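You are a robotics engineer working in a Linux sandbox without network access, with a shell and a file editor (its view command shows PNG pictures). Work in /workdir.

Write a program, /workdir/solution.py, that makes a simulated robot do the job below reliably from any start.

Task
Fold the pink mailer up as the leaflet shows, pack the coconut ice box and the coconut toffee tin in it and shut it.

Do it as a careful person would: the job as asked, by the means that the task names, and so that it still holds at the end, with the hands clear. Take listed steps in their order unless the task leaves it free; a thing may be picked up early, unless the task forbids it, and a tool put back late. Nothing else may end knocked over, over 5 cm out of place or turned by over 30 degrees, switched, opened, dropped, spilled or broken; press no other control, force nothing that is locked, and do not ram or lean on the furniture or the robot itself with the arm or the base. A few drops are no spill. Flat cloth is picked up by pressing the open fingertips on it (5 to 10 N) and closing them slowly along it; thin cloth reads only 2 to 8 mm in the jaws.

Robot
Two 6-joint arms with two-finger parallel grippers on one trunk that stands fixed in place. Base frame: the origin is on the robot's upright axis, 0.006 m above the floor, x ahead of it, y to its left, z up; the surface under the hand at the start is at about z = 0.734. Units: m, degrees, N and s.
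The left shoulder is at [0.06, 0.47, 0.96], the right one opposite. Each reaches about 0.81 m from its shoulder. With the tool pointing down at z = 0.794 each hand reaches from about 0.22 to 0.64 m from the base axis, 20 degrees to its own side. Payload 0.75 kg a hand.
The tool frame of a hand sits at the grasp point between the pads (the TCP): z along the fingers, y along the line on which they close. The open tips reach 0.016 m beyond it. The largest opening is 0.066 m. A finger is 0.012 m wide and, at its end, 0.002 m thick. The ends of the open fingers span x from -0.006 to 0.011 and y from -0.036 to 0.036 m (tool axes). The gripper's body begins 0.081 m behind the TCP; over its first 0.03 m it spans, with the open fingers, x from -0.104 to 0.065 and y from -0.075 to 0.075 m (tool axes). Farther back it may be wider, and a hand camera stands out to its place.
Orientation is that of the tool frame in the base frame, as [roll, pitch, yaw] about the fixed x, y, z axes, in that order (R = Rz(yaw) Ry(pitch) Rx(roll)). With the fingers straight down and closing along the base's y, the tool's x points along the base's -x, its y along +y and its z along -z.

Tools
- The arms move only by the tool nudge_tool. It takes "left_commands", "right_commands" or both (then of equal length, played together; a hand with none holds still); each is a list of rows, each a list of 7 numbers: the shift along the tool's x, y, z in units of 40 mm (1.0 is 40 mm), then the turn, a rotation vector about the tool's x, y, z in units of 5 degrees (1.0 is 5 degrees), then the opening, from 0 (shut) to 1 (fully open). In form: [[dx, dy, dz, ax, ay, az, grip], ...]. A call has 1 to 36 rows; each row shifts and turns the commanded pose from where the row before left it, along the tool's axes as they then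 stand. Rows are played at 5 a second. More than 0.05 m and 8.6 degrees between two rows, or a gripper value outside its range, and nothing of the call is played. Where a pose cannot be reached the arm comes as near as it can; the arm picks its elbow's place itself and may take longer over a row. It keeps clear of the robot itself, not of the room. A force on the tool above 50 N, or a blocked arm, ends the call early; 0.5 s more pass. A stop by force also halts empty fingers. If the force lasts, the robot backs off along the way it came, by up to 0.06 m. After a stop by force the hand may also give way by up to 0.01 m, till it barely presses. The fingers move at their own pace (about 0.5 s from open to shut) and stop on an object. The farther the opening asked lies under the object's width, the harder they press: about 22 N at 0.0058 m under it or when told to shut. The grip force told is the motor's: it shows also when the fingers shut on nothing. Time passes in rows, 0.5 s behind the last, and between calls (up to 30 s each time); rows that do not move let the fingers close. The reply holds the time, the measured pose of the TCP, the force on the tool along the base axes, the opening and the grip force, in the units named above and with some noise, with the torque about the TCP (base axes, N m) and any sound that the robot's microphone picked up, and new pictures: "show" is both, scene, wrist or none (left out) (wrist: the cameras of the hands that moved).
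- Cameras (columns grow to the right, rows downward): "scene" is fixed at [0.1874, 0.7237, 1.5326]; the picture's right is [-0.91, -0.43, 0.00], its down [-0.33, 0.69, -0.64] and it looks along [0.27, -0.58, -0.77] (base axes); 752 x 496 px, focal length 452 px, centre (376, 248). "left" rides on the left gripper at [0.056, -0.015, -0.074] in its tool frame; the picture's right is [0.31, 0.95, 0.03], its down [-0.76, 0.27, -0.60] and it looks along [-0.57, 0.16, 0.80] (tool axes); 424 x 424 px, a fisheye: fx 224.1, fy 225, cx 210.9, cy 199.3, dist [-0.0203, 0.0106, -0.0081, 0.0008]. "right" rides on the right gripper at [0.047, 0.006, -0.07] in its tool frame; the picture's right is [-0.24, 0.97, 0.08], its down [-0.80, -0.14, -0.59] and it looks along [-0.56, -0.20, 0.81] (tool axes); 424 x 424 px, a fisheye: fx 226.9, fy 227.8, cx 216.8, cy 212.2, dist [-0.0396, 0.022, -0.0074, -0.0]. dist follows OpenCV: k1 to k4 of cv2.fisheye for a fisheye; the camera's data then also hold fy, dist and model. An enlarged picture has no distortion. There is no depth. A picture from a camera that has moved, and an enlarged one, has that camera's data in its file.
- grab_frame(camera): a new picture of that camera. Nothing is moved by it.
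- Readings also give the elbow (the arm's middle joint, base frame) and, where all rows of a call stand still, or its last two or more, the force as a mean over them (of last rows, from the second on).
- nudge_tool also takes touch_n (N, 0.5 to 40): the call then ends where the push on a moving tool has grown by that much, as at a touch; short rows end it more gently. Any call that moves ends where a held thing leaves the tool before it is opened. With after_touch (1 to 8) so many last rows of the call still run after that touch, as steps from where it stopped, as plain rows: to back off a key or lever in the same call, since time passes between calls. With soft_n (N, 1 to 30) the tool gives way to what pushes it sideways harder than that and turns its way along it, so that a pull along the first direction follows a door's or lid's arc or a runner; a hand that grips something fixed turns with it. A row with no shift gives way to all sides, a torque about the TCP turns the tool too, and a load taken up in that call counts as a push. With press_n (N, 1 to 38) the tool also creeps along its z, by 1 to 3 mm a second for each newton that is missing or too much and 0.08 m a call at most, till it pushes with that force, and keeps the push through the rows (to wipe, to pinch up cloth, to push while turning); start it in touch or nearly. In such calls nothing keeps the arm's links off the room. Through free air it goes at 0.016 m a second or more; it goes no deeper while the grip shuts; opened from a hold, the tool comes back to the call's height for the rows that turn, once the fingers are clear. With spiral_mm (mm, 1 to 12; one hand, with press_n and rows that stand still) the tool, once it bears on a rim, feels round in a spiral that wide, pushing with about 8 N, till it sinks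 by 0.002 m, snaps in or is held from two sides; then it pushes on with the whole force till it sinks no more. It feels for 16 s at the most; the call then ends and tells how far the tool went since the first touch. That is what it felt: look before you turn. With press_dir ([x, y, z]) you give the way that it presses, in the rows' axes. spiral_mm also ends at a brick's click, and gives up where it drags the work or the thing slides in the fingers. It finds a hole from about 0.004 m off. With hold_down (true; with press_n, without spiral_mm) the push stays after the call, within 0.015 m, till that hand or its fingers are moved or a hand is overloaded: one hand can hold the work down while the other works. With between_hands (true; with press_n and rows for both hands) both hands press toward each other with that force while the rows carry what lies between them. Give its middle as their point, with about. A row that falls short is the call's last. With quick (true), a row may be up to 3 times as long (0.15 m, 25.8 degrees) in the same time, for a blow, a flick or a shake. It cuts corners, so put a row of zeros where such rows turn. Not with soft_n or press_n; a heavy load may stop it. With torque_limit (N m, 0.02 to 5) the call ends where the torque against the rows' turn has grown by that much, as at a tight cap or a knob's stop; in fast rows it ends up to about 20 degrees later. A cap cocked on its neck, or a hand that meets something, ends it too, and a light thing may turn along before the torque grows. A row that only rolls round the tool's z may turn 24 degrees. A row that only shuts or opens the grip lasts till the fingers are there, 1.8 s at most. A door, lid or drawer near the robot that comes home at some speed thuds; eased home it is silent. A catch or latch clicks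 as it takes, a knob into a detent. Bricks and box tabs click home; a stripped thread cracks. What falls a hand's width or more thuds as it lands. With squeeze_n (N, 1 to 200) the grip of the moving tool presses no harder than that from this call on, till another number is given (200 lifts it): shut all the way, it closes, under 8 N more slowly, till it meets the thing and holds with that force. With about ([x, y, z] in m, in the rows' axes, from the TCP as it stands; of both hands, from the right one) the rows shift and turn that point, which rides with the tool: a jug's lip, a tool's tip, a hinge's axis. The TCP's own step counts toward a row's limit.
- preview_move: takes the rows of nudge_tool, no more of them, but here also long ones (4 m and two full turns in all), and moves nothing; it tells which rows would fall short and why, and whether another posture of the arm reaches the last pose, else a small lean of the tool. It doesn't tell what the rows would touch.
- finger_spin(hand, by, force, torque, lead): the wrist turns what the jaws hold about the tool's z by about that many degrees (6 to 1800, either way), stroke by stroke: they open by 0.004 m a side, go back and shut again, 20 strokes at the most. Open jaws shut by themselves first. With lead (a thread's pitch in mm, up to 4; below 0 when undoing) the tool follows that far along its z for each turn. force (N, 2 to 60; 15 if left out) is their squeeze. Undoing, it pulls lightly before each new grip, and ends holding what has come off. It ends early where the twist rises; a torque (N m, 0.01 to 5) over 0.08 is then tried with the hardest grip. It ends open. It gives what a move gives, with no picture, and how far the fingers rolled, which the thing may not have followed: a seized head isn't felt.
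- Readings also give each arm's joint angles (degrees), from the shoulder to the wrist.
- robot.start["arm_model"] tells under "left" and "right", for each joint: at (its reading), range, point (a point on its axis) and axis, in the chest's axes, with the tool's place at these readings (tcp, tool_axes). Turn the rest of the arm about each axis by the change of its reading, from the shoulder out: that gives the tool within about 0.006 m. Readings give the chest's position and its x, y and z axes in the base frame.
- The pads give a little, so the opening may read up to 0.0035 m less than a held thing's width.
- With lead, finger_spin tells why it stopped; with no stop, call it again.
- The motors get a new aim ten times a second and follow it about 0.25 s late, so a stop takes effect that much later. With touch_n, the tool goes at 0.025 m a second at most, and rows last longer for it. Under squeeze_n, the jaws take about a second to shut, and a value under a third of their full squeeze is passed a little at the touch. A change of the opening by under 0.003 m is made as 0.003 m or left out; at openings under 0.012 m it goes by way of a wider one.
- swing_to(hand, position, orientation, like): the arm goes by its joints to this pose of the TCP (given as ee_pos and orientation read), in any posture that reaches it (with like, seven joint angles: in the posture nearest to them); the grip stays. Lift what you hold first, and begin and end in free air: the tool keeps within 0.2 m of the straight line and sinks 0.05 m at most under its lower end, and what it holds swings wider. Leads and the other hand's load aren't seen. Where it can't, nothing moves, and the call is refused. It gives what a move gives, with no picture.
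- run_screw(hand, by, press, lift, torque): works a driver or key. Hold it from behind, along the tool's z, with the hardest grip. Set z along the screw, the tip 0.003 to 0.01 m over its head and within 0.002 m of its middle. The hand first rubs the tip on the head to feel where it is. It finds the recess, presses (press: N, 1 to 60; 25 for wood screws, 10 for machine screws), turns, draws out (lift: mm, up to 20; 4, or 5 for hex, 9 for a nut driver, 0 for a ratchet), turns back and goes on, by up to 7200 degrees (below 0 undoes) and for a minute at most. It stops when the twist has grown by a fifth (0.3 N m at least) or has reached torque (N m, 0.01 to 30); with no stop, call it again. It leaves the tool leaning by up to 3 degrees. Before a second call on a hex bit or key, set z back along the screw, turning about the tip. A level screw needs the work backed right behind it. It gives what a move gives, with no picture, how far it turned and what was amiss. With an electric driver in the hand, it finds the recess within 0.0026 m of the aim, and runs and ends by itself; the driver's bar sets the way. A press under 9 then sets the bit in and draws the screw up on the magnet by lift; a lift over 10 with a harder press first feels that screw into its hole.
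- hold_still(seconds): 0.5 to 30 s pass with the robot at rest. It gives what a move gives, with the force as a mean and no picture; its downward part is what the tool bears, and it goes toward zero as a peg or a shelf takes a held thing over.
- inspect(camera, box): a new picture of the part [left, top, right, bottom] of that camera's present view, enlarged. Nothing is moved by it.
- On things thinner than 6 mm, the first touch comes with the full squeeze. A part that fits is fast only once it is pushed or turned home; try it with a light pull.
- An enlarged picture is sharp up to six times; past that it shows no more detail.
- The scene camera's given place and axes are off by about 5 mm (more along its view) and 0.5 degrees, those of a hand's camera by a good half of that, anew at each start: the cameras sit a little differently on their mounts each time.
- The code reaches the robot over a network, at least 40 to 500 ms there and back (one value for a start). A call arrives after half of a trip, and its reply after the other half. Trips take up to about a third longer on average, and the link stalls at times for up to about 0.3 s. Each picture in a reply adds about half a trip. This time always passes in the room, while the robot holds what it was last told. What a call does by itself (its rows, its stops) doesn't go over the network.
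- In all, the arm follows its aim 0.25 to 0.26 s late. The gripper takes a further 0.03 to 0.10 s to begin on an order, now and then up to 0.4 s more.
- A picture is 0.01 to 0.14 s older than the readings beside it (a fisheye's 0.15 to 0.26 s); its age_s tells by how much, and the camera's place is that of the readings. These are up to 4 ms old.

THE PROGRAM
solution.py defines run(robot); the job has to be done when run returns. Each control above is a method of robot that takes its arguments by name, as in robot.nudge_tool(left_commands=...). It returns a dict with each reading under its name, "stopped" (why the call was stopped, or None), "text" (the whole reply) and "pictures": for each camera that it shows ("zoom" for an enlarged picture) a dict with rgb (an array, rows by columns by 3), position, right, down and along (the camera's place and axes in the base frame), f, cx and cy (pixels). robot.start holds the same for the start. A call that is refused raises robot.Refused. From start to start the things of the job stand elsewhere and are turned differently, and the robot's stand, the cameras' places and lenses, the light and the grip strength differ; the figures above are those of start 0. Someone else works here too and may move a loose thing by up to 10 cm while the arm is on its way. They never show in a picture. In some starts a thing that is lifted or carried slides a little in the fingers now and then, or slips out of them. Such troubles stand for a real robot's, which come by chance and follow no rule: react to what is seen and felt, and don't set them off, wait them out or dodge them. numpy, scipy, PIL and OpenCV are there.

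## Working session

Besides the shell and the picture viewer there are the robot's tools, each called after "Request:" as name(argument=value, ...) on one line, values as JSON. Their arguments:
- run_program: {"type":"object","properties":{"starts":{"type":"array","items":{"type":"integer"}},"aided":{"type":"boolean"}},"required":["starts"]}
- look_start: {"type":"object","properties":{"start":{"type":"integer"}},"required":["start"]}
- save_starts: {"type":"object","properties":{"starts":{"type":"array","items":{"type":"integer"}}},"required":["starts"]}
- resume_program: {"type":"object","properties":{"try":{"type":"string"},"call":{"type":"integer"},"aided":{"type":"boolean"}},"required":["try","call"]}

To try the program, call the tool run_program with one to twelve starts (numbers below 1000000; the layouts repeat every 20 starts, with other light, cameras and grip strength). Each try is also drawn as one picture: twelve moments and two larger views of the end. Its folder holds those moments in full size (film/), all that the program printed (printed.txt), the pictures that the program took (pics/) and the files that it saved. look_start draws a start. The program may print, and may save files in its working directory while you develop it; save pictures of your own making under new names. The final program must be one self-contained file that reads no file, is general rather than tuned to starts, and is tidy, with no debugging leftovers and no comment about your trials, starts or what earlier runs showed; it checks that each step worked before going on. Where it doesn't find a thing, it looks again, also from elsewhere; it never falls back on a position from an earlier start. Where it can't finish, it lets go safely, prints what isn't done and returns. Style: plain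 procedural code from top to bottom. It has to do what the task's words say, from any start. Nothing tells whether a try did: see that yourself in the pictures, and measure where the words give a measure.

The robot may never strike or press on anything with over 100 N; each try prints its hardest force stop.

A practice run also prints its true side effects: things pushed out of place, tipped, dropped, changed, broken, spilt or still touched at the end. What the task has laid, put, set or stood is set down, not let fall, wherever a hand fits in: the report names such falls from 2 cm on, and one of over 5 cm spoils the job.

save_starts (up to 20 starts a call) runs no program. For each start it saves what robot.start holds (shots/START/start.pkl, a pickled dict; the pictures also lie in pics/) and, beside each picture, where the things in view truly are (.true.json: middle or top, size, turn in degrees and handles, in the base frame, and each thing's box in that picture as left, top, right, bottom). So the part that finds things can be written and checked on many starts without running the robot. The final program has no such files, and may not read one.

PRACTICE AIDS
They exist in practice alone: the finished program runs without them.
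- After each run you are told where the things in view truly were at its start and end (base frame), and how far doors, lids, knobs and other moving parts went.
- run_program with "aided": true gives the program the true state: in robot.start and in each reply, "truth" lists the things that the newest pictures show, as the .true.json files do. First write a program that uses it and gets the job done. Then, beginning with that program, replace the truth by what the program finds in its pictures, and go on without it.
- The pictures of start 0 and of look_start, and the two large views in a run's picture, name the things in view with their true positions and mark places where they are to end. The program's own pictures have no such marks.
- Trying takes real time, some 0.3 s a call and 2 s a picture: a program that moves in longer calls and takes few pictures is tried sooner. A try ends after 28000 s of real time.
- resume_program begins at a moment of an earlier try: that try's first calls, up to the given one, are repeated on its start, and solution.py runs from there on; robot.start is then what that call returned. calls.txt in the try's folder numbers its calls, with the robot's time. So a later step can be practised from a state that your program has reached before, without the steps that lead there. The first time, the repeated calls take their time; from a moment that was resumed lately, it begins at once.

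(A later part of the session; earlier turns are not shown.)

```bash
cd /workdir && cat src/40_vision.py src/50_moves.py src/55_look.py
```

```text
# ---------------------------------------------------------------- pictures

def told_camera(picture):
    return pose(1000 * np.array(picture['position']), squared_up([picture[k] for k in ('right', 'down', 'along')]))


def project(picture, points):
    """Pixels of points given in the camera's axes."""
    centre = [picture['cx'], picture['cy']]
    if 'dist' not in picture:
        return points[..., :2] / np.maximum(points[..., 2:], 1) * picture['f'] + centre
    r = norm(points[..., :2], axis=-1, keepdims=True) + 1e-9
    angle = np.arctan2(r, points[..., 2:])
    bent = angle * np.polyval([*picture['dist'][::-1], 1], np.minimum(angle, 1.3) ** 2)
    return points[..., :2] / r * bent * [picture['f'], picture['fy']] + centre


def pinkness(picture):
    if 'pink' not in picture:
        f = cv2.GaussianBlur(picture['rgb'].astype(np.float32), (0, 0), 0.8) + 8
        picture['pink'] = np.log(f[..., 0] ** 0.6 * f[..., 2] / f[..., 1] ** 1.6)
        picture['bright'] = f.max(2) - 8
    return picture['pink'], picture['bright']


def sample(image, pixels):
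    return cv2.remap(image, np.float32(pixels[..., 0]), np.float32(pixels[..., 1]), cv2.INTER_LINEAR)


def pink_edges(picture, pixels, normals, reach):
    """Along each normal, where pink ends: the distances, and which of them were found."""
    pink, bright = pinkness(picture)
    steps = np.arange(-reach - 3, reach + 3.01, 0.5)
    lines = pixels[:, None] + steps[None, :, None] * normals[:, None]
    kernel = np.r_[-6:7] * np.exp(-np.r_[-6:7] ** 2 / 12)
    drop = -cv2.filter2D(sample(pink, lines), -1, kernel[None] / kernel[7:].sum())[:, 6:-6]
    lit = cv2.erode(sample(bright, lines), np.ones((1, 13)))[:, 6:-6] > 0.4 * np.percentile(bright, 75)
    i, best = np.arange(len(pixels)), np.argmax(drop * lit, 1)
    k = np.clip(best, 1, drop.shape[1] - 2)
    before, peak, after = drop[i, k - 1], drop[i, k], drop[i, k + 1]
    found = (peak > 0.08) & lit[i, k] & (k == best) & (peak >= before) & (peak >= after)
    return steps[6:-6][k] + 0.25 * (before - after) / np.minimum(before + after - 2 * peak, -1e-6), found


def fit_flat_blank(picture, seen):
    """Refine the flat blank's pose in the camera's axes; also the fit's normal matrix and inlier count."""
    for reach in (30, 20, 12, 8, 5, 4):
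        pixels = project(picture, apply(seen, RIM_POINT))
        normals = unit(project(picture, apply(seen, RIM_POINT + RIM_ALONG)) - pixels)[:, ::-1] * (1, -1)
        distance, found = pink_edges(picture, pixels, normals, reach)
        if found.sum() < 30:
            return seen, np.eye(6), 0
        edges, normals = (pixels + distance[:, None] * normals)[found], normals[found]
        points = apply(seen, RIM_POINT[found])
        fit = least_squares(lambda x: ((project(picture, apply(offset(x), points)) - edges) * normals).sum(1),
                            np.zeros(6), loss='cauchy', f_scale=max(reach / 6, 0.5), x_scale='jac', max_nfev=20)
        seen = offset(fit.x) @ seen
    return seen, fit.jac.T @ fit.jac, int((np.abs(fit.fun) < 1).sum())


def hand_picture(hand):
    """A picture from a hand's camera, with that camera's true pose."""
    arm = arms[hand]
    wait(0.5)
    picture = world['robot'].grab_frame(camera=hand)['pictures'][hand]
    picture['pose'] = true_tool(hand) @ arm['camera'] @ offset(arm['mount'])
    return picture


# ---------------------------------------------------------------- moves in the mailer's frame

def at(point, axes, gap=0.0, finger=0):
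    """A waypoint: the tips' middle, or the inner edge of one fingertip (+1, -1), at a point of the mailer."""
    return pose(np.asarray(point, float) - axes @ (3, finger * gap / 2, TIP), axes), gap


def shifted(waypoint, u=0.0, v=0.0, z=0.0):
    return pose((u, v, z)) @ waypoint[0], waypoint[1]


def opened(waypoint, gap):
    return waypoint[0], gap


def on(panel, point, folds):
    return apply(panel_poses(folds)[panel], point)


def carried(waypoint, panel, folds):
    """A waypoint on the flat blank, taken along by a panel."""
    return panel_poses(folds)[panel] @ waypoint[0], waypoint[1]


def sided(side, waypoint):
    """A waypoint on the mailer's left, mirrored if it is meant for the right."""
    flip = np.diag([1, SIDES[side], 1, 1])
    return flip @ waypoint[0] @ flip, waypoint[1]


def ended(end, waypoint):
    """A waypoint at the mailer's back, mirrored if it is meant for the front."""
    return np.diag([ENDS[end], 1, 1, 1]) @ waypoint[0] @ np.diag([1, ENDS[end], 1, 1]), waypoint[1]


def here(hand):
    """The waypoint that the hand was last sent to."""
    return inv(world['mailer']) @ forward(arms[hand], arms[hand]['q'])[0], arms[hand]['gap']


def posture(hand, waypoint, flipped=False):
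    """Joint angles for a waypoint, with the elbow up and the wrist bent the usual or the other way."""
    arm, goal = arms[hand], world['mailer'] @ waypoint[0]
    tool, _, p = forward(arm, np.zeros(6))
    wrist = apply(goal @ inv(tool), p[4]) - p[1]
    upper, fore = p[2] - p[1], norm(p[4] - p[2])
    span = min(norm(wrist), norm(upper) + fore - 1)
    bend = np.arccos(span / (norm(upper) + fore)) / RAD
    crank = np.arctan2(upper[0], upper[2]) / RAD
    way = np.sign(arm['axis'][0, 2])
    q = np.array([way * np.arctan2(wrist[1], wrist[0]) / RAD, np.arccos(unit(wrist)[2]) / RAD - bend - crank,
                  2 * bend + crank, 0, 0, 0])
    turn = Rotation.from_matrix(forward(arm, q)[0][:3, :3].T @ goal[:3, :3])
    q[3:] = turn.as_euler('ZYZ', degrees=True) * (way, 1, way)
    if flipped:
        q[3:] = q[3] % 360 - 180, -q[4], q[5] % 360 - 180
    return inverse(arm, goal, q)


def line_path(hand, waypoints, step, turn=6.0, start=None):
    """Rows along straight lines of the fingertips through the waypoints."""
    arm, reach = arms[hand], pose((0, 0, TIP))
    q, gap = start or (arm['q'], arm['gap'])
    last, rows = forward(arm, q)[0] @ reach, []
    for tool, end_gap in waypoints:
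        there = world['mailer'] @ tool @ reach
        way = twist(last, there)
        n = int(max(norm(way[:3]) / step, norm(way[3:]) / turn, abs(end_gap - gap) / 22) - 1e-3) + 1
        for k in range(1, n + 1):
            new = inverse(arm, blend(last, there, k / n) @ inv(reach), q)[0]
            parts = int(np.abs(new - q).max() / 11) + 1
            rows += [(q + (new - q) * j / parts, gap + (end_gap - gap) * k / n) for j in range(1, parts + 1)]
            q = new
        last, gap = there, end_gap
    return rows


def awkwardness(arm, q, obstacles):
    """How near a posture comes to a straight wrist, where the arm loses its way, to the deck or to obstacles."""
    tool, _, p = forward(arm, q)
    centres = np.vstack([apply(tool, HAND_BALLS[:, :3]), p[4] + np.outer((0.2, 0.4), p[2] - p[4])])
    space = norm(np.maximum(centres[:, ::2] - DECK, 0), axis=1)
    if len(obstacles):
        space = np.minimum(space, norm(centres[:, None] - obstacles, axis=2).min(1))
    return max(16 - abs(q[4]), 0) + max(12 - (space - [*HAND_BALLS[:, 3], 40, 40]).min(), 0)


def best_posture(hand, waypoints, obstacles=()):
    """The posture for the first waypoint from which the arm follows the others best, and how badly it does."""
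    arm, options = arms[hand], []
    for flipped in (False, True):
        first, miss = posture(hand, waypoints[0], flipped)
        q, worst = first, norm(miss) + awkwardness(arm, first, obstacles)
        for waypoint in waypoints[1:]:
            rows = line_path(hand, [waypoint], 30, 15, (q, waypoint[1]))
            q = rows[-1][0]
            worst = max(worst, norm(twist(forward(arm, q)[0], world['mailer'] @ waypoint[0])),
                        *[awkwardness(arm, row[0], obstacles) for row in rows])
        options.append((worst + 0.002 * np.abs(first - arm['q']).sum() + 0.3 * flipped, first, worst))
    return min(options, key=lambda option: option[0])[1:]


def approach(hand, *waypoints):
    """Swing to the first waypoint; the wrist is turned over well away from the work."""
    arm = arms[hand]
    q = best_posture(hand, waypoints)[0]
    if q[4] * arm['q'][4] < 0 or np.abs(q - arm['q'])[3:].max() > 110:
        swing(hand, np.r_[PARK[:3], arm['q'][3:]])
        swing(hand, np.r_[PARK[:3], q[3:]])
    swing(hand, q)


def move(hand, *waypoints, step=15.0, **options):
    play({hand: line_path(hand, waypoints, step)}, **options)


def pressing(hand, force, gap, rows=4):
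    """Rows that build up a force (N, the mailer's axes) on what the fingers touch."""
    arm = arms[hand]
    q = true_joints(arm)
    torque = forward(arm, q)[1][:3].T @ world['mailer'][:3, :3] @ force / RAD / 1000
    return [(q + GIVE * torque * k / rows, gap) for k in range(1, rows + 1)]


def start_up(robot):
    world.update(robot=robot, folds={})
    for hand in HANDS:
        arms[hand] = make_arm(robot.start, hand)
        arms[hand]['camera'] = inv(read_pose(robot.start, hand)) @ told_camera(robot.start['pictures'][hand])
    world['scene'] = robot.start['pictures']['scene']
    take_readings(robot.start)
    for hand in HANDS:
        swing(hand, PARK)


# ---------------------------------------------------------------- calibration

SURVEY = np.array([43.0, 5, 75, 0, 100, 40])
VIEWS = np.array([[-20, 0, 110, 45, 30, 70], [-20, 15, 125, 80, 35, 140], [-10, 45, 45, 45, 85, 115],
                  [15, 50, 45, -30, 85, 95], [15, 40, 45, -40, 100, -45], [15, 5, 120, -60, 30, -90],
                  [-15, 50, 40, 40, 90, -125], [-15, 20, 105, 50, 85, -20]], float)


def solve_calibration():
    """Joint zeros and camera mounts that make all views agree on where the blank lies."""
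    spread = np.array([1.3, 0.5, 0.6, 3.2, 1.2, 3, 2, 2, 3.5, 0.25, 0.25, 0.25])

    def misfit(x):
        out = []
        for k, arm in enumerate(arms.values()):
            y = x[12 * k:12 * k + 12]
            out.append(y / spread)
            for view in arm['views']:
                camera = forward(arm, view['read'] + y[:6])[0] @ arm['camera'] @ offset(y[6:12])
                out.append(view['weight'] @ twist(np.eye(4), inv(camera) @ level_pose(x[24:]) @ inv(view['seen'])))
        return np.hstack(out)

    x = np.hstack([np.r_[arm['zero'], arm['mount']] for arm in arms.values()]
                  + [world['mailer'][:3, 3], heading(world['mailer'])])
    fit = least_squares(misfit, x, method='lm', xtol=1e-5, ftol=1e-4)
    for k, arm in enumerate(arms.values()):
        y = fit.x[12 * k:12 * k + 12]
        arm['q'] = arm['q'] + y[:6] - arm['zero']
        arm.update(zero=y[:6], mount=y[6:12])
    world['mailer'] = level_pose(fit.x[24:])
    return fit.fun.std()


def calibration_view(hand):
    """Add the present view of the flat blank to the calibration, unless it shows too little."""
    arm = arms[hand]
    picture = hand_picture(hand)
    seen, normal_matrix, count = fit_flat_blank(picture, inv(picture['pose']) @ world['mailer'])
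    if count >= 100:
        doubt = inv(normal_matrix) + np.diag([0.3, 0.3, 0.3, 0.08, 0.08, 0.08]) ** 2
        arm['views'].append(dict(read=arm['read'], seen=seen, weight=np.linalg.cholesky(inv(doubt)).T))
        return solve_calibration()


def calibrate():
    for hand, arm in arms.items():
        swing(hand, SURVEY)
        calibration_view(hand)
        middle = apply(world['mailer'], (60, 0, 0)) - arm['point'][0]
        waist = min(np.arctan2(abs(middle[1]), middle[0]) / RAD, 54)
        for view in VIEWS:
            swing(hand, view + (waist, 0, 0, 0, 0, 0))
            calibration_view(hand)
        swing(hand, PARK)


# ---------------------------------------------------------------- looking

LOOK = at((-60, 135, 180), lean(135, 27, 45), JAW)
```

```bash
cd /workdir && cat src/60_fold.py
```

```text
# ---------------------------------------------------------------- moving the mailer

def mailer_at(x, y, turn):
    return level_pose((x, y, world['mailer'][2, 3], turn))


def free_place(x, y, turn):
    """The pose nearest to this one that the mailer can slide to without meeting the tray."""
    rim = folded_rim(world['folds'])
    rim, options = rim[rim[:, 2] < 30], []
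    for dx in range(0, -41, -10):
        for dy in range(0, 121, 8):
            goal = mailer_at(x + dx, y + dy, turn)
            way = [blend(world['mailer'], goal, share) for share in (0.4, 0.7, 1)]
            space = min((np.abs(apply(inv(world['tray']) @ m, rim)[:, :2]) - TRAY / 2).max(1).min() for m in way)
            options.append((np.hypot(2 * dx, dy) + 30 * max(6 - space, 0), goal))
    return min(options, key=lambda option: option[0])[1]


def route_to(goal, waypoint, parts=4):
    """The way of a hand that holds the mailer at this waypoint and slides it to the goal."""
    return [(inv(world['mailer']) @ blend(world['mailer'], goal, k / parts) @ waypoint[0], waypoint[1])
            for k in range(1, parts + 1)]


def distance_to(goal):
    return norm(twist(world['mailer'], goal) * (1, 1, 1, 3, 3, 3))


def carry(goal, *hands):
    parts = int(distance_to(goal) / 8) + 1
    play({hand: [line_path(hand, [waypoint], 40)[-1] for waypoint in route_to(goal, here(hand), parts)]
          for hand in hands})
    world['mailer'] = goal


def slot_grip(way, tilt, aside=0.0, gap=58.0, z=0.0):
    """A corner of each fingertip in one of the floor's two left slots."""
    return at((0, 77.3 - 4 * way + aside, 2.2 + z), lean(90 * way, tilt, 180), gap)


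def shift_blank(goal, aside):
    options = [(way, tilt) for tilt in (35, 42) for way in (1, -1)]
    way, tilt = min(options, key=lambda option: round(best_posture(
        'left', [slot_grip(*option, z=50), slot_grip(*option), *route_to(goal, slot_grip(*option))])[1]))
    grip = slot_grip(way, tilt, aside)
    approach('left', shifted(grip, z=50), grip, *route_to(goal, grip))
    move('left', shifted(grip, z=12))
    move('left', grip, *[opened(grip, gap) for gap in (52, 46, 40, 29, 29)], step=3)
    move('left', shifted(opened(grip, 29), z=6), step=2)
    if arms['left']['width'] > 32:
        carry(goal, 'left')
    move('left', shifted(opened(grip, 50), z=6), shifted(opened(grip, 50), z=6), shifted(grip, z=50))


# ---------------------------------------------------------------- folding

def pin(z):
    turn = max(5 - heading(world['mailer']), 0)
    return at((0, -140, BOARD + z), lean(turn - 90, 33, turn + 180), 56)


def pin_blank():
    """The right hand presses the right outer wall on the table."""
    approach('right', shifted(pin(90), v=-40), pin(0))
    move('right', pin(16), step=25)
    move('right', pin(0), step=4)
    play({'right': pressing('right', (0, 0, -9), 56)})


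def unpin_blank():
    move('right', pin(2), pin(20), step=6)
    move('right', opened(shifted(pin(90), v=-80), JAW), step=25)


def ear_edge(end, angle, depth):
    point = on('left back ear', (82 * ENDS[end], 132.5 - depth, 0), {'left back ear': angle})
    return at(point, lean(90, 15, 90), JAW, 1)


def ear_grip(end, wall, ear, gap=0.0, v=106):
    flat = at((86, v, BOARD / 2), lean(64, 90, 64), gap)
    return ended(end, carried(flat, 'left back ear', {'back': wall, 'left back ear': ear}))


def lift_ear(end):
    start = ear_edge(end, 0, -6)
    approach('left', shifted(start, v=50, z=80), start, ear_edge(end, 90, 6))
    move('left', shifted(start, z=12), step=25)
    move('left', start, ear_edge(end, 0, 5), *[ear_edge(end, a, 6) for a in range(10, 91, 10)], step=4)
    move('left', ear_edge(end, 70, -10), ear_edge(end, 45, -25), ear_edge(end, 45, -70), step=20)


def raise_wall(end):
    over = [ear_grip(end, wall, np.interp(wall, (0, 40, 90, 125, 152), (55, 40, 0, -18, -41)))
            for wall in range(0, 161, 10)]
    before = ear_grip(end, 0, 50, 44, 150)
    approach('left', shifted(before, v=50, z=50), before, *over[::3])
    move('left', before, ear_grip(end, 0, 50, 44), ear_grip(end, 0, 50))
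    move('left', *over, step=6)
    wait(12)
    move('left', *over[:8:-1], step=6)


def release_ear(end):
    out = ear_grip(end, 90, 0, 30, 170)
    move('left', ear_grip(end, 90, 0, 30), out, opened(shifted(out, v=20, z=60), JAW), step=20)


def wall_grip(side, gap=0.0, back=0.0):
    axes = lean(90, 30, 180)
    return sided(side, at((-56.5, 38, 45) - back * axes[:, 2], axes, gap))


def grip_front_wall(side):
    approach(side, shifted(wall_grip(side, 50, 90), v=40 * SIDES[side]), wall_grip(side))
    move(side, wall_grip(side, 50, 35), step=25)
    move(side, wall_grip(side, 50), wall_grip(side), step=10)


def release_front_wall(side):
    move(side, wall_grip(side, 30), wall_grip(side, 30, 40), shifted(wall_grip(side, JAW, 90), v=60 * SIDES[side]),
         step=25)


def ear_push(side, end, angle):
    """One fingertip on the outside of a standing ear; at the front the other finger backs the wall."""
    ear = 'left ' + end + ' ear'
    if end == 'back':
        return sided(side, at(on(ear, (88, 118, -3), {end: 88, ear: angle}), lean(110, 57, -70)))
    point = on(ear, (-83, 120, 0), {end: 90, ear: angle})
    behind = np.interp(angle, (100, 135), (73, 58.5))
    return sided(side, at(point, lean(90, 55, 0), max(behind + point[0], 0), 1))


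def fold_ear(side, end, angle):
    sweep = [ear_push(side, end, a) for a in np.linspace(-30, angle, 12)]
    start, out = shifted(sweep[0], u=28 * ENDS[end]), 70 * SIDES[side]
    approach(side, shifted(start, v=out, z=30), *sweep[::4])
    move(side, start, step=25)
    move(side, *sweep, step=7)
    wait(5)
    peek((0, 60 * SIDES[side], 30), 200)
    move(side, *sweep[:7:-1], shifted(sweep[8], u=8 * ENDS[end], v=out, z=50), step=12)


def square_back_wall(side):
    """Folding its ears leans the back wall outward; a push behind the lid's wing stands it up again."""
    push, out = sided(side, at((72, 105, 120), lean(110, 57, -70))), 50 * SIDES[side]
    behind = shifted(push, u=88, z=-12)
    approach(side, shifted(push, u=-30, v=out), shifted(behind, v=out), behind, push)
    move(side, shifted(behind, v=out), behind, step=25)
    move(side, push, push, push, push, step=8)
    peek((50, 0, 90), 250)
    move(side, shifted(push, u=12), shifted(push, u=12, v=out), shifted(push, u=-50, v=1.4 * out), step=20)


def tilted(side, waypoint, angle):
    """A waypoint taken along as this side of the mailer is tipped up."""
    s = SIDES[side]
    return pose((0, -214 * s, 0), rot((s, 0, 0), angle)) @ pose((0, 214 * s, 0)) @ waypoint[0], waypoint[1]


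def side_axes(outward, forward):
    return rot((0, -1, 0), forward) @ lean(90, outward, 90)


def side_edge(side, angle):
    edge = on('left inner', (0, 214.3, 0), {'left outer': angle})
    return sided(side, at(edge + (0, 1, -np.interp(angle, (65, 90), (26, 19))), side_axes(24, 0)))


def side_push(side, roll, radius, outward, forward):
    """One fingertip on the inner wall, the other finger behind the outer wall."""
    top = min(0.8 * roll, 90)
    point = on('left inner', (0, 153.3 + radius, 0), {'left outer': 90, 'left top': top, 'left inner': roll - top})
    across, up = 86.5 - point[1], 65 - point[2]
    gap = across / cos(outward) if outward > 0 else across * cos(outward) - min(up, 25) * sin(outward)
    return sided(side, at(point, side_axes(outward, forward), gap, -1))


def raise_side(side):
    other, s = OTHER[side], SIDES[side]
    rise = [side_edge(side, angle) for angle in (40, 52, 65, 78, 90)]
    approach(side, shifted(rise[0], v=60 * s, z=30), *rise, side_push(side, 180, 55, -11, 26))
    move(other, tilted(side, wall_grip(other), 11), step=6)
    move(side, shifted(rise[0], v=35 * s, z=-14), shifted(rise[0], v=22 * s, z=-14))
    play({other: line_path(other, [wall_grip(other)], 3.4), side: line_path(side, rise[:1], 2.6)})
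    peek((0, 130 * s, 50), 250)
    move(side, *rise[1:], step=8)
    peek((0, 90 * s, 50), 200)


def roll_side(side):
    roll = [side_push(side, *key) for key in ((30, 44, 22, 6), (60, 46, 19, 12), (90, 47, 16, 18), (115, 50, 10, 22),
                                              (140, 52, 0, 26), (157, 55, -11, 26))]
    home = sided(side, at((0, 82, 13), side_axes(-11, 26)))
    move(side, roll[0], opened(roll[1], JAW), opened(roll[2], JAW), step=6)
    move(side, opened(roll[3], 62), *roll[4:], step=4)
    move(side, home, step=3)
    wring = [sided(side, at((0, 81.5, z), side_axes(slant, 26))) for slant, z in ((-2, 21), (-10, 19), (-18, 16))]
    clicks = world['clicks']
    for attempt in range(6):
        peek((0, 70 * SIDES[side], 40), 200)
        if arms[side]['width'] < 12.5 + 0.3 * attempt:
            move(side, opened(home, 16), opened(wring[0], 16), wring[0], wring[0])
            peek((0, 70 * SIDES[side], 40), 200)
            move(side, *wring[1:], wring[2])        # the turning jaws draw the inner wall down into its slots
            peek((0, 70 * SIDES[side], 40), 200)
        if world['clicks'] > clicks:
            break
        wider = opened(home, max(arms[side]['width'] + 4, 20))
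        move(side, wider, wider, home)
    out = opened(home, 35)
    move(side, opened(home, 14), out, shifted(out, u=-25, v=-8 * SIDES[side], z=80), step=12)


def seat_side(side):
    top = sided(side, at((0, 78, 67), lean(180, 22, 0)))
    move(side, shifted(top, u=-25, v=20 * SIDES[side], z=35), shifted(top, z=10))
    move(side, top, step=3)
    play({side: pressing(side, (0, 0, -25), 0)})
    peek((0, 70 * SIDES[side], 40), 200)
    move(side, top, shifted(top, z=20), shifted(top, u=-30, v=100 * SIDES[side], z=60))
```

```bash
cd /workdir && cat src/65_pack.py src/70_shut.py src/dev.py src/xc.py src/x3.py src/x1.py; cat T; cat my/t.py my/pk.py
```

```text
# ---------------------------------------------------------------- packing

def packing_route(name, toward, tilt):
    """Waypoints from the grip on a sweet, round the lid's wing, to its place on the mailer's floor."""
    sweet, into_mailer = world[name], inv(world['mailer'])
    top = apply(into_mailer, sweet['top'])
    grip = at(top - (0, 0, 10), lean(toward, tilt, toward - 90))
    if name == 'ice box':
        s, outer_edge = 1, 62
    else:
        s, outer_edge = -1, sweet['width'] + world['ice box']['width'] - 50
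    slant = max(outer_edge - 41, 5)
    point = (3, outer_edge - sweet['width'], BOARD) + rot((1, 0, 0), slant) @ (0, sweet['width'] / 2, 9)
    point[1] *= s
    axes = side_axes(-slant * s, min(abs(tilt), 27)) @ rot_z(0 if tilt > 0 else 180)
    clear = np.array([0.6 * top[0], min(top[1], -290), 68])
    return [grip, shifted(grip, z=30), shifted(grip, *0.5 * (clear - top)[:2], 45), at(clear, lean(0, 0, 150)),
            at((-20, -230, 60), axes), at((-20, -150, 60), axes), at((-20, -150, 110), axes),
            at((-20, 12 * s, 110), axes), at((3, 15 * s, 92), axes), at(point + (0, -2 * s, 12), axes),
            at(point, axes)]


def choose_grip(name):
    """The least awkward way to take a sweet: how awkward, the azimuth that the wrist leans toward, and its tilt."""
    sweet, options = world[name], []
    other = world[SWEETS[1 - SWEETS.index(name)]]
    rim = folded_rim(world['folds'])
    lid = apply(world['mailer'], rim[rim[:, 2] > 70][::2])
    turn = sweet['turn'] - heading(world['mailer'])
    for tilt in (-16, 28, 40):
        placing = best_posture('right', packing_route(name, 0, tilt)[4:])[1]
        for toward in range(0, 360, 30) if name == 'toffee tin' else (turn, turn + 180):
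            route = packing_route(name, toward, tilt)
            fingers = apply(world['mailer'] @ route[0][0], [(3, 36, TIP), (3, -36, TIP)])
            space = norm(other['outline'][:, None, :2] - fingers[:, :2], axis=2).min()
            taking = best_posture('right', [shifted(route[0], z=70), *route[:5]], lid)[1]
            options.append((taking + placing + 0.08 * abs(tilt) + 0.5 * max(22 - space, 0), toward, tilt))
    return min(options)


def pack(name):
    locate_sweets(name)
    for _ in range(4):
        _, toward, tilt = choose_grip(name)
        route, expected = packing_route(name, toward, tilt), world[name]
        approach('right', shifted(route[0], z=70), *route[:5])
        locate_sweet(name)
        turned = (world[name]['turn'] - expected['turn'] + 90) % 180 - 90
        if norm(world[name]['top'] - expected['top']) < 20 and abs(turned) < 10:
            break
    route = packing_route(name, toward + turned, tilt)
    width = world[name]['width']
    wide = opened(route[0], min(width + 11, JAW))
    move('right', shifted(wide, z=22))
    move('right', wide, step=5)
    move('right', route[0], route[0], squeeze_n=12)
    move('right', route[1], step=8)
    if abs(arms['right']['width'] - width) < 7:
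        width = arms['right']['width']
        move('right', *route[2:-1], step=18)
        move('right', route[-1], step=3)
        loose = opened(route[-1], width + 8)
        move('right', loose, loose, loose)
        peek((0, 0, 30), 200)
        move('right', shifted(loose, v=-0.2 * loose[0][1, 3], z=25), step=8)
        move('right', *[opened(waypoint, arms['right']['gap']) for waypoint in route[-3:-5:-1]], step=12)
    move('right', shifted(opened(here('right'), JAW), u=-20, v=-100, z=40), step=25, squeeze_n=200)


# ---------------------------------------------------------------- shutting

def tuck_grip(side, angle, gap=0.0, v=46):
    flat = at((256, v, BOARD / 2), lean(90, 90, 90), gap)
    return sided(side, carried(flat, 'tuck', {'back': 89, 'tuck': angle}))


def crease_tuck(side):
    bend = [tuck_grip(side, angle) for angle in (0, 20, 40, 60, 80, 100, 118)]
    approach(side, tuck_grip(side, 0, 50, 150), *bend)
    move(side, tuck_grip(side, 0, 50, 80), step=25)
    move(side, tuck_grip(side, 0, 50), bend[0], step=10)
    move(side, *bend, step=6)
    peek((40, 0, 150), 250)
    move(side, *bend[:3:-1], tuck_grip(side, 62), step=6)
    move(side, tuck_grip(side, 62, 20), tuck_grip(side, 62, 20), tuck_grip(side, 62, 20, 170), step=20)


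def wing_push(side, angle):
    """One fingertip on the outside of the wing, the other finger behind the lid."""
    point = on('left wing', (173, 116, 0), {'back': 90, 'left wing': angle})
    behind = np.interp(angle, (118, 145), (78, 58.5))
    return sided(side, at(point, lean(90, 80, 0), max(behind - point[0], 0), -1))


def fold_wing(side, angle):
    sweep = [wing_push(side, a) for a in np.linspace(-20, angle, 12)]
    start, out = shifted(sweep[0], u=25), 80 * SIDES[side]
    approach(side, shifted(start, v=out, z=20), *sweep[::4])
    move(side, start, step=25)
    move(side, *sweep[:6], step=7)
    peek((40, 0, 110), 250)
    move(side, *sweep[6:], step=7)
    wait(5)
    peek((40, 0, 110), 250)
    move(side, *sweep[:6:-1], shifted(sweep[7], u=8, v=out, z=20), step=12)


def wall_top(side, z=67):
    return sided(side, at((0, 81, z), side_axes(38, 0)))


def pin_box(side):
    approach(side, shifted(wall_top(side, 110), v=70 * SIDES[side]), wall_top(side))
    move(side, wall_top(side, 77))
    move(side, wall_top(side, 66), step=3)
    play({side: pressing(side, (0, 0, -10), 0)})


def unpin_box(side):
    move(side, wall_top(side), wall_top(side, 80), shifted(wall_top(side, 120), v=90 * SIDES[side]))


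def roof(lid, tuck, reach, forward, slack=0.0):
    """One fingertip on the outside of the tuck flap, the other finger on the back of the lid."""
    point = on('tuck', (229.7 + reach, 0, 0), {'back': 90, 'lid': lid, 'tuck': tuck})
    gap = (reach * sin(tuck) + 1.5 - 1.5 * cos(tuck)) / cos(lid - forward)
    return at(point, lean(180, forward, 0), gap + slack, -1)


def lid_top(lid, forward):
    return at(on('lid', (202, 0, 0), {'back': 90, 'lid': lid}), lean(180, forward, 0), JAW, 1)


def shut_lid(hand):
    down = [roof(0, tuck, reach, 0, slack) for tuck, reach, slack in
            ((40, 52, 30), (70, 44, 23), (90, 42, 22), (108, 42, 20), (108, 42, 2))]
    over = [roof(*key) for key in ((10, 108, 41, 5), (20, 109, 40, 10), (30, 110, 38, 16), (40, 112, 37, 22),
                                   (55, 116, 35, 33), (68, 114, 33, 40))]
    home = [lid_top(70, 25), lid_top(80, 25), lid_top(91, 20)]
    approach(hand, shifted(down[0], u=-30, v=110 * SIDES[hand], z=25), *down, *over, *home)
    move(hand, shifted(down[0], z=15), step=25)
    move(hand, *down, step=7)
    peek((20, 0, 120), 250)
    move(hand, *over[:5], step=7)
    peek((0, 0, 80), 250)
    move(hand, *over[5:], step=5)
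    peek((0, 0, 80), 250)
    move(hand, *home, step=5)
    play({hand: pressing(hand, (0, 0, -10), JAW)})
    wait(10)
    peek((0, 0, 60), 250)
    move(hand, home[-1], shifted(home[-1], z=15), step=3)
    move(hand, shifted(home[-1], z=70), shifted(home[-1], v=150 * SIDES[hand], z=90), step=25)


# ======== dev only
import pickle, time, copy, glob, types, traceback, os
np.set_printoptions(precision=1,suppress=True,linewidth=220)
DEV=dict(n=0,tag='',tr={},log=None)
def log(*a):
    if DEV['log'] is None: print(*a)
    else: print(*a,file=DEV['log'],flush=True)
NAMES={'front wall':'front','back wall':'back','tuck flap':'tuck','lid':'lid'}
for _s in SIDES: NAMES.update({_s+' outer wall':_s+' outer',_s+' inner wall':_s+' inner',_s+' wall top':_s+' top',_s+' lid wing':_s+' wing',_s+' front ear':_s+' front ear',_s+' back ear':_s+' back ear'})
def short(n): return n if ' ' not in n else ''.join(w[0] for w in n.split()).upper()
def fmt(f): return ' '.join(f'{short(k)}={f[k]:.0f}' for k in PANELS if k in f and abs(f[k])>.4)
def note_truth(r):
    if 'truth' not in r: return
    t={x['name'].replace('pink mailer ',''):x for x in r['truth']};DEV['fresh']=list(t);DEV.setdefault('things',{}).update(t)
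    f={NAMES[k]:v['now'] for k,v in t.items() if k in NAMES};DEV['tr'].update(f);m=t.get('pink mailer')
    if m: DEV['M']=pose(1000*np.array(m['centre'])-[0,0,1.5],rot_z(m['yaw']+90))
    s=f"{m and (m['centre'],m['yaw']+90,m['tilt'])} {fmt(f)}"
    if s!=DEV.get('last'): log('      T',DEV['n'],s)
    DEV['last']=s
def tipat(hand,finger=0,plan=False):
    a=arms[hand];X=forward(a,a['q'])[0] if plan else true_tool(hand)
    return apply(inv(world['mailer'])@X,(3,finger*a['width']/2,TIP))
def snap():
    if DEV['log']: pickle.dump((arms,{a:b for a,b in world.items() if a not in('robot','scene')},{a:b for a,b in world.get('scene',{}).items() if np.size(b)<20},DEV['tr'],DEV.get('M')),open(f"st/{DEV['n']}.pkl",'wb'))
def wrap(robot):
    DEV['log']=open('log.txt','w');os.makedirs('st',exist_ok=True)
    def mk(name):
        def f(**k):
            if name not in('nudge_tool','swing_to'): snap()
            r=getattr(robot,name)(**k);DEV['n']+=1
            if name in('grab_frame','inspect'):
                note_truth(r);snap()
            elif name!='preview_move':
                extra=[l for l in r['text'].split('\n') if not l.startswith(('left_','right_','clock','chest','left joints','right joints','stops so far'))]
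                if extra and name=='nudge_tool' or r['stopped'] or 'heard' in r['text']: log('   !',DEV['n'],str(extra)[:230])
            return r
        return f
    return types.SimpleNamespace(start=robot.start,Refused=robot.Refused,**{n:mk(n) for n in('nudge_tool','swing_to','grab_frame','inspect','hold_still','preview_move')})
def resume(robot,run,n):
    r=wrap(robot);d=glob.glob(f'/workdir/runs/{run}*')[0]
    a,w,sc,DEV['tr'],DEV['M']=pickle.load(open(f'{d}/st/{n}.pkl','rb'));arms.update(a);world.update(w,robot=r,scene=sc);DEV['n']=n
    return r
_play=play
def play(paths,**o):
    snap()
    try: _play(paths,**o)
    finally:
      r=world['reply']
      for h in paths:
        if 'mailer' in world and not DEV.get('quiet'): log(DEV['n'],f"{r['clock']:.0f}s",[f.name for f in traceback.extract_stack() if f.name not in('play','move')][-1],h[0],tipat(h,plan=True),'err',tipat(h)-tipat(h,plan=True),'F',(world['mailer'][:3,:3].T@r[h+'_contact_force']).round().astype(int),f"w{arms[h]['width']:.1f}",arms[h]['read'].round().astype(int))
def shot(p=(0,0,30),size=260):
    c=world['scene'];X=apply(inv(told_camera(c))@world['mailer'],p);u,v=project(c,X);s=size/X[2]*c['f']/2
    return world['robot'].inspect(camera='scene',box=[float(x) for x in(max(0,u-s*1.5),max(0,v-s),min(752,u+s*1.5),min(496,v+s))])['pictures']['zoom']
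def tag(t): DEV['tag']=t

def run(robot):
    try: main(robot)
    except Exception as e: log('ABORT',repr(e),[(f.name,f.lineno) for f in traceback.extract_tb(e.__traceback__)][-5:]);shot()
peek=shot
_hp=hand_picture
def hand_picture(hand):
    p=_hp(hand);os.makedirs('hp',exist_ok=True);fresh=DEV.get('fresh',[]);who=[f.name for f in traceback.extract_stack()]
    if 'look' in who and 'things' in DEV: shot((0,0,60),300);fresh=fresh+DEV['fresh']
    pickle.dump(dict(pic=dict(p),hand=hand,who=who[-4:],things=DEV.get('things'),fresh=fresh,tr=DEV['tr'],M=DEV.get('M'),tool={h:true_tool(h) for h in HANDS},width={h:arms[h]['width'] for h in HANDS},world={a:b for a,b in world.items() if a not in('robot','scene','reply')},panels=DEV.get('panels')),open(f"hp/{DEV['n']:03d}.pkl",'wb'))
    return p
def begin(robot):
    robot=wrap(robot);start_up(robot);T={}
    import json
    robot.grab_frame(camera='scene')
    for b in ([200,100,600,366],[0,100,400,366],[352,100,752,366],[200,230,600,496]):
        if 'M' not in DEV: robot.inspect(camera='scene',box=b)
    world['mailer']=DEV['M'];calibrate();world['M0']=world['mailer']@inv(DEV['M'])
    for a in arms.values(): log(len(a['views']),a['zero'],a['mount'])
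    log('CAL',twist(DEV['M'],world['mailer']),solve_calibration())
    if 'black sweets tray' not in DEV['things']: shot(apply(inv(DEV['M']),1000*np.array(DEV['things']['coconut toffee tin']['centre'])),100)
    t=DEV['things']['black sweets tray'];world['tray']=world['M0']@level_pose([*1000*np.array(t['centre']),t['yaw']])
    return robot
def look(hand,*panels):
    approach(hand,sided(hand,LOOK))
    if arms[hand]['gap']<60: move(hand,sided(hand,LOOK))
    DEV['panels']=panels;hand_picture(hand);new=world['M0']@DEV['M'];new[2,3]=world['mailer'][2,3];log('LOOK',hand,twist(world['mailer'],new),{p:DEV['tr'].get(p) for p in panels});world['mailer']=new
def _sweet(name):
    t=DEV['things']['coconut '+name];M=world['M0']@level_pose([*1000*np.array(t['centre']),t['yaw']]);s=np.array(t['size'])*500;a=np.arange(0,360,10);c=np.c_[cos(a),sin(a)]
    if name=='ice box': c=c/abs(c).max(1)[:,None]
    world[name]=dict(top=apply(M,(0,0,s[2])),turn=heading(M)*(name=='ice box'),width=2*s[1],outline=apply(M,np.c_[c,a*0+1]*s))
def locate_sweets(name):
    swing('right',SURVEY);hand_picture('right')
    for n in SWEETS: _sweet(n)
def locate_sweet(name): hand_picture('right');_sweet(name)
def main(robot):
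    robot=begin(robot);F=world['folds']
    far=apply(world['mailer'],RIM_POINT)[:,0].max()
    goal=free_place(np.clip(far-310,298,350),110,-3)
    for aside in (0,-2,2,0,-4,4):
        look('left')
        if distance_to(goal)<25: break
        shift_blank(goal,aside)
    for end,place in (('back',(425,100,-17)),('front',(392,70,5))):
        ear='left '+end+' ear'
        pin_blank();look('left');lift_ear(end);F[ear]=42;look('left',ear)
        raise_wall(end);F.update({end:88,ear:0});unpin_blank();carry(free_place(*place),'left');release_ear(end);look('left',end,ear)
    pin_blank()
    for end in('front','back'):
        ear='left '+end+' ear';fold_ear('left',end,160+8*(end=='back'));F[ear]=95;look('left',ear)
    grip_front_wall('left');unpin_blank();carry(free_place(385,70,4),'left');look('right')
    for end in('front','back'):
        ear='right '+end+' ear';fold_ear('right',end,160+8*(end=='back'));F[ear]=95;look('right',ear)
    square_back_wall('right');look('right','back')
    for s in('right','left'):
        raise_side(s);F[s+' outer']=90
        if s=='right': carry(free_place(385,60,3),*HANDS)
        roll_side(s);F.update({s+' top':80,s+' inner':100});look(s,s+' outer',s+' inner');seat_side(s);look(s)
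        if s=='right': release_front_wall('left');look('right');grip_front_wall('right');look('left')
    carry(free_place(350,65,5),'right');release_front_wall('right');swing('left',PARK)
    for n in SWEETS: look('right');pack(n)
    look('right');look('left');grip_front_wall('left');carry(free_place(390,80,5),'left');look('right')
    crease_tuck('right');F['tuck']=60;look('right','tuck');fold_wing('right',162);F['right wing']=90;look('right','right wing')
    release_front_wall('left');look('right');grip_front_wall('right');look('left');fold_wing('left',162);F['left wing']=90;look('left','left wing')
    release_front_wall('right');look('right');pin_box('right');look('left');shut_lid('left');unpin_box('right');F.update(lid=90,tuck=90);look('left','lid');look('right','lid')
def main(robot):
    robot=resume(robot,'040_start22',232);F=world['folds']
    for s in('right','left'):
        raise_side(s);F[s+' outer']=90
        if s=='right': carry(free_place(385,60,3),*HANDS)
        roll_side(s);F.update({s+' top':80,s+' inner':100});look(s,s+' outer',s+' inner');seat_side(s);look(s)
        if s=='right': release_front_wall('left');look('right');grip_front_wall('right');look('left')
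    carry(free_place(350,65,5),'right');release_front_wall('right');swing('left',PARK)
    for n in SWEETS: look('right');pack(n)
    look('right');look('left');grip_front_wall('left');carry(free_place(390,80,5),'left');look('right')
    crease_tuck('right');F['tuck']=60;look('right','tuck');fold_wing('right',162);F['right wing']=90;look('right','right wing')
    release_front_wall('left');look('right');grip_front_wall('right');look('left');fold_wing('left',162);F['left wing']=90;look('left','left wing')
    release_front_wall('right');look('right');pin_box('right');look('left');shut_lid('left');unpin_box('right');F.update(lid=90,tuck=90);look('left','lid');look('right','lid')
#!/usr/bin/env python3
# T start from to [run]: compact log; truth lines show only what changed
import sys,glob,re
a=sys.argv;d=sorted(glob.glob(f'/workdir/runs/{a[4] if len(a)>4 else ""}*_start{a[1]}'))[-1];lo,hi=int(a[2]),int(a[3]);n=0;st={};pose=None
import os;only=os.environ.get('O')
for l in open(d+'/log.txt'):
    l=re.sub(r'\s+',' ',l).replace('[ ','[').replace(' ]',']').strip();m=re.match(r'(?:T |! )?(\d+) ',l)
    if m and not l[len(m.group(1))+1:].startswith('['): n=int(m.group(1))
    if l.startswith('T '):
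        p=re.search(r'\(\[(.*?)\], (.*?), (.*?)\)',l);o=''
        if p:
            q=[round(1000*float(x)) for x in p.group(1).split(',')][:2]+[round(float(p.group(2))),round(float(p.group(3)))]
            if pose is None or max(abs(x-y) for x,y in zip(q,pose))>1: o=f'@{q[0]},{q[1]},{q[2]}'+(f' tilt{q[3]}' if q[3] else '');pose=q
        for k,v in re.findall(r'(\w+)=(-?\d+)',l):
            if abs(st.get(k,0)-int(v))>2: o+=f' {k}={v}';st[k]=int(v)
        l=f'  T{n} {o}' if o else ''
    elif l.startswith('LOOK') and not os.environ.get('K'): l=''
    else:
        m=re.match(r'(\d+) \d+s (\w+) (\w) \[(.*?)\] err \[(.*?)\] F \[(.*?)\] (w\S+) (.*)',l)
        if m:
            f=lambda s:' '.join(str(round(float(x))) for x in s.split());big=max(abs(float(x)) for x in m.group(5).split())>3.5
            l=f'{m.group(1)} {m.group(2)} {m.group(3)} [{f(m.group(4))}] e[{f(m.group(5))}] F[{m.group(6)}] {m.group(7)}'+(' '+m.group(8) if os.environ.get('J') else '')
            if only and not big: l=''
    if l and lo<=n<=hi: print(l[:170])
exec(open('/workdir/my/dry.py').read())
for w1,w2 in ((48,55),(52,59)):
  world['ice box']=dict(top=np.array([450,-150,760]),width=w1);world['toffee tin']=dict(top=np.array([450,-150,760]),width=w2)
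  for n in SWEETS:
    for t in (-16,28):
      r=packing_route(n,0,t);wp=opened(r[-1],world[n]['width']+7)
      f=apply(wp[0],np.vstack([hand_parts('right',wp[1])[k][:8] for k in('f+1','f-1')]))
      print(w1,w2,n,t,clearance('right',wp,BOX,7),'finger left',f[:,1].max().round(),'box edge',62-w1)
exec(open('/workdir/my/dry.py').read());exec(open('/workdir/src/xc.py').read().split('def _sweet')[1].split('def locate_sweets')[0].join(['def _sweet','']))
world['folds']=dict(BOX);world['M0']=np.eye(4)
for i in map(int,sys.argv[1:]):
    s,T=load_start(i);DEV['things']=T;o=''
    for n in SWEETS: _sweet(n)
    for P in ((350,65,5),(345,50,5)):
        world['mailer']=level_pose((*P[:2],1000*T['pink mailer']['centre'][2]-1.5,P[2]));o+=' |'
        for n in SWEETS:
            _sweet('ice box')
            if n!='ice box': world['ice box']['outline']+=500
            b,tw,ti=choose_grip(n);o+=f' {b:.0f}({tw%360:.0f},{ti})'
    print(i,o,flush=True)
```

```bash
cd /workdir && cat my/env.py my/clear.py my/dry.py; ls runs | tail -20; cat my/mm.py
```

```text
import glob,sys,json
for _f in sorted(glob.glob('/workdir/src/[0-9]*.py'))+['/workdir/src/dev.py']: exec(compile(open(_f).read(),_f,'exec'))
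sys.path.insert(0,'/workdir/my');from mm import montage
def load_start(i):
    s=pickle.load(open(f'/workdir/shots/{i}/start.pkl','rb'));T={}
    for c in ['scene','left','right']:
        for t in json.load(open(f'/workdir/shots/{i}/pics/000_{c}.true.json'))['things']: T[t['name']]=t
    return s,T
def load_pic(f):
    p=json.load(open(f[:-4]+'.json'));p['rgb']=cv2.imread(f)[:,:,::-1].copy();return p
from scipy.spatial import ConvexHull
import itertools
def hand_parts(hand,gap):
    def box(x,y,s): return [(a,b,16-c) for a in x for b in y for c in s]
    P={}
    for f in (1,-1):
        g=gap/2
        P['f%+d'%f]=[(3+k*w,f*(g+t),16-s) for s,w,T in ((0,3,2),(8,7,6),(45,19,22),(66,21,30),(97,21,42)) for k in (1,-1) for t in (0,T)]
    P['body']=box((-22,22),(-75,75),(97,122))+box((-40,30),(-30,30),(97,127))
    P['motor']=box((-27,27),(-27,27),(127,240))
    P['cam']=box((-110,-62),(-22,22),(112,150))+box((-40,),(-15,15),(125,150))
    y=-15 if hand=='left' else 6
    P['eye']=box((35,66),(y-12,y+12),(80,105))
    return {k:np.array(v,float) for k,v in P.items()}
_H={}
def hulls(hand,gap):
    k=(hand,round(gap))
    if k not in _H: _H[k]={n:ConvexHull(p).equations for n,p in hand_parts(*k).items()}
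    return _H[k]
def _grid():
    G={}
    for n,(_,_,_,o) in PANELS.items():
        o=np.array(o);pts=[a+(b-a)*t for a,b in zip(o,np.roll(o,-1,0)) for t in np.linspace(0,1,int(norm(b-a)/3)+2)]
        pts+=[(u,v) for u in np.arange(o[:,0].min(),o[:,0].max(),4) for v in np.arange(o[:,1].min(),o[:,1].max(),4) if cv2.pointPolygonTest(np.float32(o),(u,v),False)>0]
        G[n]=np.c_[np.array(pts),np.full(len(pts),1.5)]
    return G
GRID=_grid()
def clearance(hand,wp,folds,below=10):
    """list of (part,panel,mm) closer than below"""
    T=inv(wp[0]);PP=panel_poses(folds);out=[]
    for n,g in GRID.items():
        p=apply(T@PP[n],g)
        for k,e in hulls(hand,wp[1]).items():
            d=(p@e[:,:3].T+e[:,3]).max(1).min()-1.5
            if d<below: out.append(f'{k}/{short(n)}:{d:.0f}')
    for k,p in hand_parts(hand,wp[1]).items():
        d=apply(wp[0],p)[:,2].min()
        if d<below: out.append(f'{k}/table:{d:.0f}')
    return ' '.join(out)
def between(wl,wr):
    best=(1e9,)
    for k,p in hand_parts('left',wl[1]).items():
        p=np.array([a+(b-a)*t for a,b in itertools.combinations(p,2) for t in (0,.25,.5,.75,1)]);p=apply(inv(wr[0])@wl[0],p)
        for j,e in hulls('right',wr[1]).items(): best=min(best,(round((p@e[:,:3].T+e[:,3]).max(1).min()),k,j))
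    return best
def draw(img,pic,cam,tool,hand,gap,col=(0,255,0)):
    for k,p in hand_parts(hand,gap).items():
        px=project(pic,apply(inv(cam)@tool,p));cv2.polylines(img,[cv2.convexHull(np.int32(px))],True,col,1)
def view(items,folds,az=200,el=25,size=330,scale=.75,centre=(0,0,90)):
    img=np.full((size,size,3),255,np.uint8);d=np.array([cos(az)*cos(el),sin(az)*cos(el),sin(el)]);r=np.array([-sin(az),cos(az),0]);u=np.cross(d,r)
    pr=lambda p:np.int32(np.c_[(p-centre)@r,-(p-centre)@u]*scale+size/2)
    L=[]
    for n,P in panel_poses(folds).items():
        p=apply(P,np.c_[PANELS[n][3],np.full(len(PANELS[n][3]),1.5)]);s=.6+.4*abs(P[:3,2]@d);L.append(((p@d).mean(),pr(p),(170*s,160*s,250*s)))
    for h,wp in items:
        for k,p in hand_parts(h,wp[1]).items():
            p=apply(wp[0],p);L.append(((p@d).mean(),cv2.convexHull(pr(p))[:,0],(120,170,120) if h=='left' else (190,150,110)))
    for _,px,c in sorted(L,key=lambda x:x[0]):
        o=img.copy();cv2.fillPoly(o,[px],c);img=cv2.addWeighted(o,.75,img,.25,0);cv2.polylines(img,[px],True,(0,0,0),1)
    return img
BOX={k:90 for k in PANELS if k not in('floor','lid','tuck','left wing','right wing')}
def minclear(hand,wp,folds,skip=()):
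    c=[(int(x.split(':')[1]),x) for x in clearance(hand,wp,folds,40).split() if not any(s in x for s in skip)]
    return min(c) if c else (40,'')
def state(run,n):
    a,w,*_=pickle.load(open(glob.glob(f'/workdir/runs/{run}*')[0]+f'/st/{n}.pkl','rb'));arms.update(a);world.update(w)
exec(open('/workdir/my/env.py').read());exec(open('/workdir/my/clear.py').read())
_s,_T=load_start(18)
for h in HANDS: arms[h]=make_arm(_s,h);arms[h].update(q=PARK,read=PARK,width=66,camera=inv(read_pose(_s,h))@told_camera(_s['pictures'][h]))
world.update(mailer=level_pose((390,70,738,5)),folds={},clicks=0)
HAND_CORNERS=np.array([(x,s*y,z) for s in(1,-1) for x,y,z in((-110,22,-96),(-110,22,-134),(0,75,-81),(66,27,-64),(0,35,-220))]);REC=[];MISS=[]
def _put(h,q,g,kind): arms[h].update(q=q,read=q,gap=g,width=g+4.9 if g==29 else max(g,2));REC.append((h,q,g,kind,world['mailer'],arms[OTHER[h]]['q'],arms[OTHER[h]]['gap']))
def play(paths,**o):
    for h,p in paths.items():
        for q,g in p: _put(h,q,g,'row')
def swing(h,q,splits=0):
    a=arms[h]['q']
    for k in np.linspace(0,1,int(abs(q-a).max()/6)+2)[1:]: _put(h,a+(q-a)*k,arms[h]['gap'],'swing')
def wait(s): pass
def peek(*a): pass
def pressing(h,f,g,rows=4): return [(arms[h]['q'],g)]
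_move=move
def move(h,*w,**o):
    for x in w:
        _move(h,x,**o);MISS.append(norm(twist(forward(arms[h],arms[h]['q'])[0],world['mailer']@x[0])))
def margins(f,*a):
    REC.clear();MISS.clear();f(*a);pitch=deck=999;el=0
    for h,q,g,kind,*_ in REC:
        if kind=='row': pitch=min(pitch,abs(q[4]));el=max(el,q[2])
        deck=min(deck,(apply(forward(arms[h],q)[0],HAND_CORNERS)[:,::2]-(180,833)).max(1).min())
    return max(MISS),pitch,deck,el
def code(m): return (('m%d'%m[0] if m[0]>2.5 else '')+('p%d'%m[1] if m[1]<15 else '')+('d%d'%m[2] if m[2]<12 else '')+('e%d'%m[3] if m[3]>156 else '')) or '.'
def table(name,f,xs,ys,ts):
    print('==',name,'turns',ts)
    for x in xs:
        row=[]
        for y in ys:
            c=[]
            for t in ts:
                world['mailer']=mailer_at(x,y,t)
                for h in HANDS: arms[h]['q']=PARK
                c.append(code(margins(f)))
            row.append(f'y{y}: '+' '.join(c))
        print(x,' | '.join(row))
030_start18
031_start18
032_start18
033_start1
033_start11
033_start4
033_start8
034_start1
034_start11
034_start2
034_start9
035_start9
036_start9
038_start9
039_start9
040_start21
040_start22
040_start26
040_start34
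041_start22
import sys,cv2,numpy as np
def montage(files,out,cols=3,w=500,label=True):
    ims=[]
    for f in files:
        im=cv2.imread(f) if isinstance(f,str) else f
        im=cv2.resize(im,(w,int(im.shape[0]*w/im.shape[1])),interpolation=cv2.INTER_AREA if w<im.shape[1] else cv2.INTER_CUBIC)
        if label and isinstance(f,str): cv2.putText(im,f.split('/')[-1][:-4],(4,14),0,.45,(0,255,255),1)
        ims.append(im)
    rows=[]
    for i in range(0,len(ims),cols):
        r=ims[i:i+cols];h=max(x.shape[0] for x in r)
        r=[np.pad(x,((0,h-x.shape[0]),(0,0),(0,0))) for x in r]+[np.zeros((h,w,3),np.uint8)]*(cols-len(r))
        rows.append(np.hstack(r))
    cv2.imwrite(out,np.vstack(rows))
if __name__=='__main__':
    montage(sys.argv[3:],'/workdir/my/a.png',int(sys.argv[1]),int(sys.argv[2]))
```

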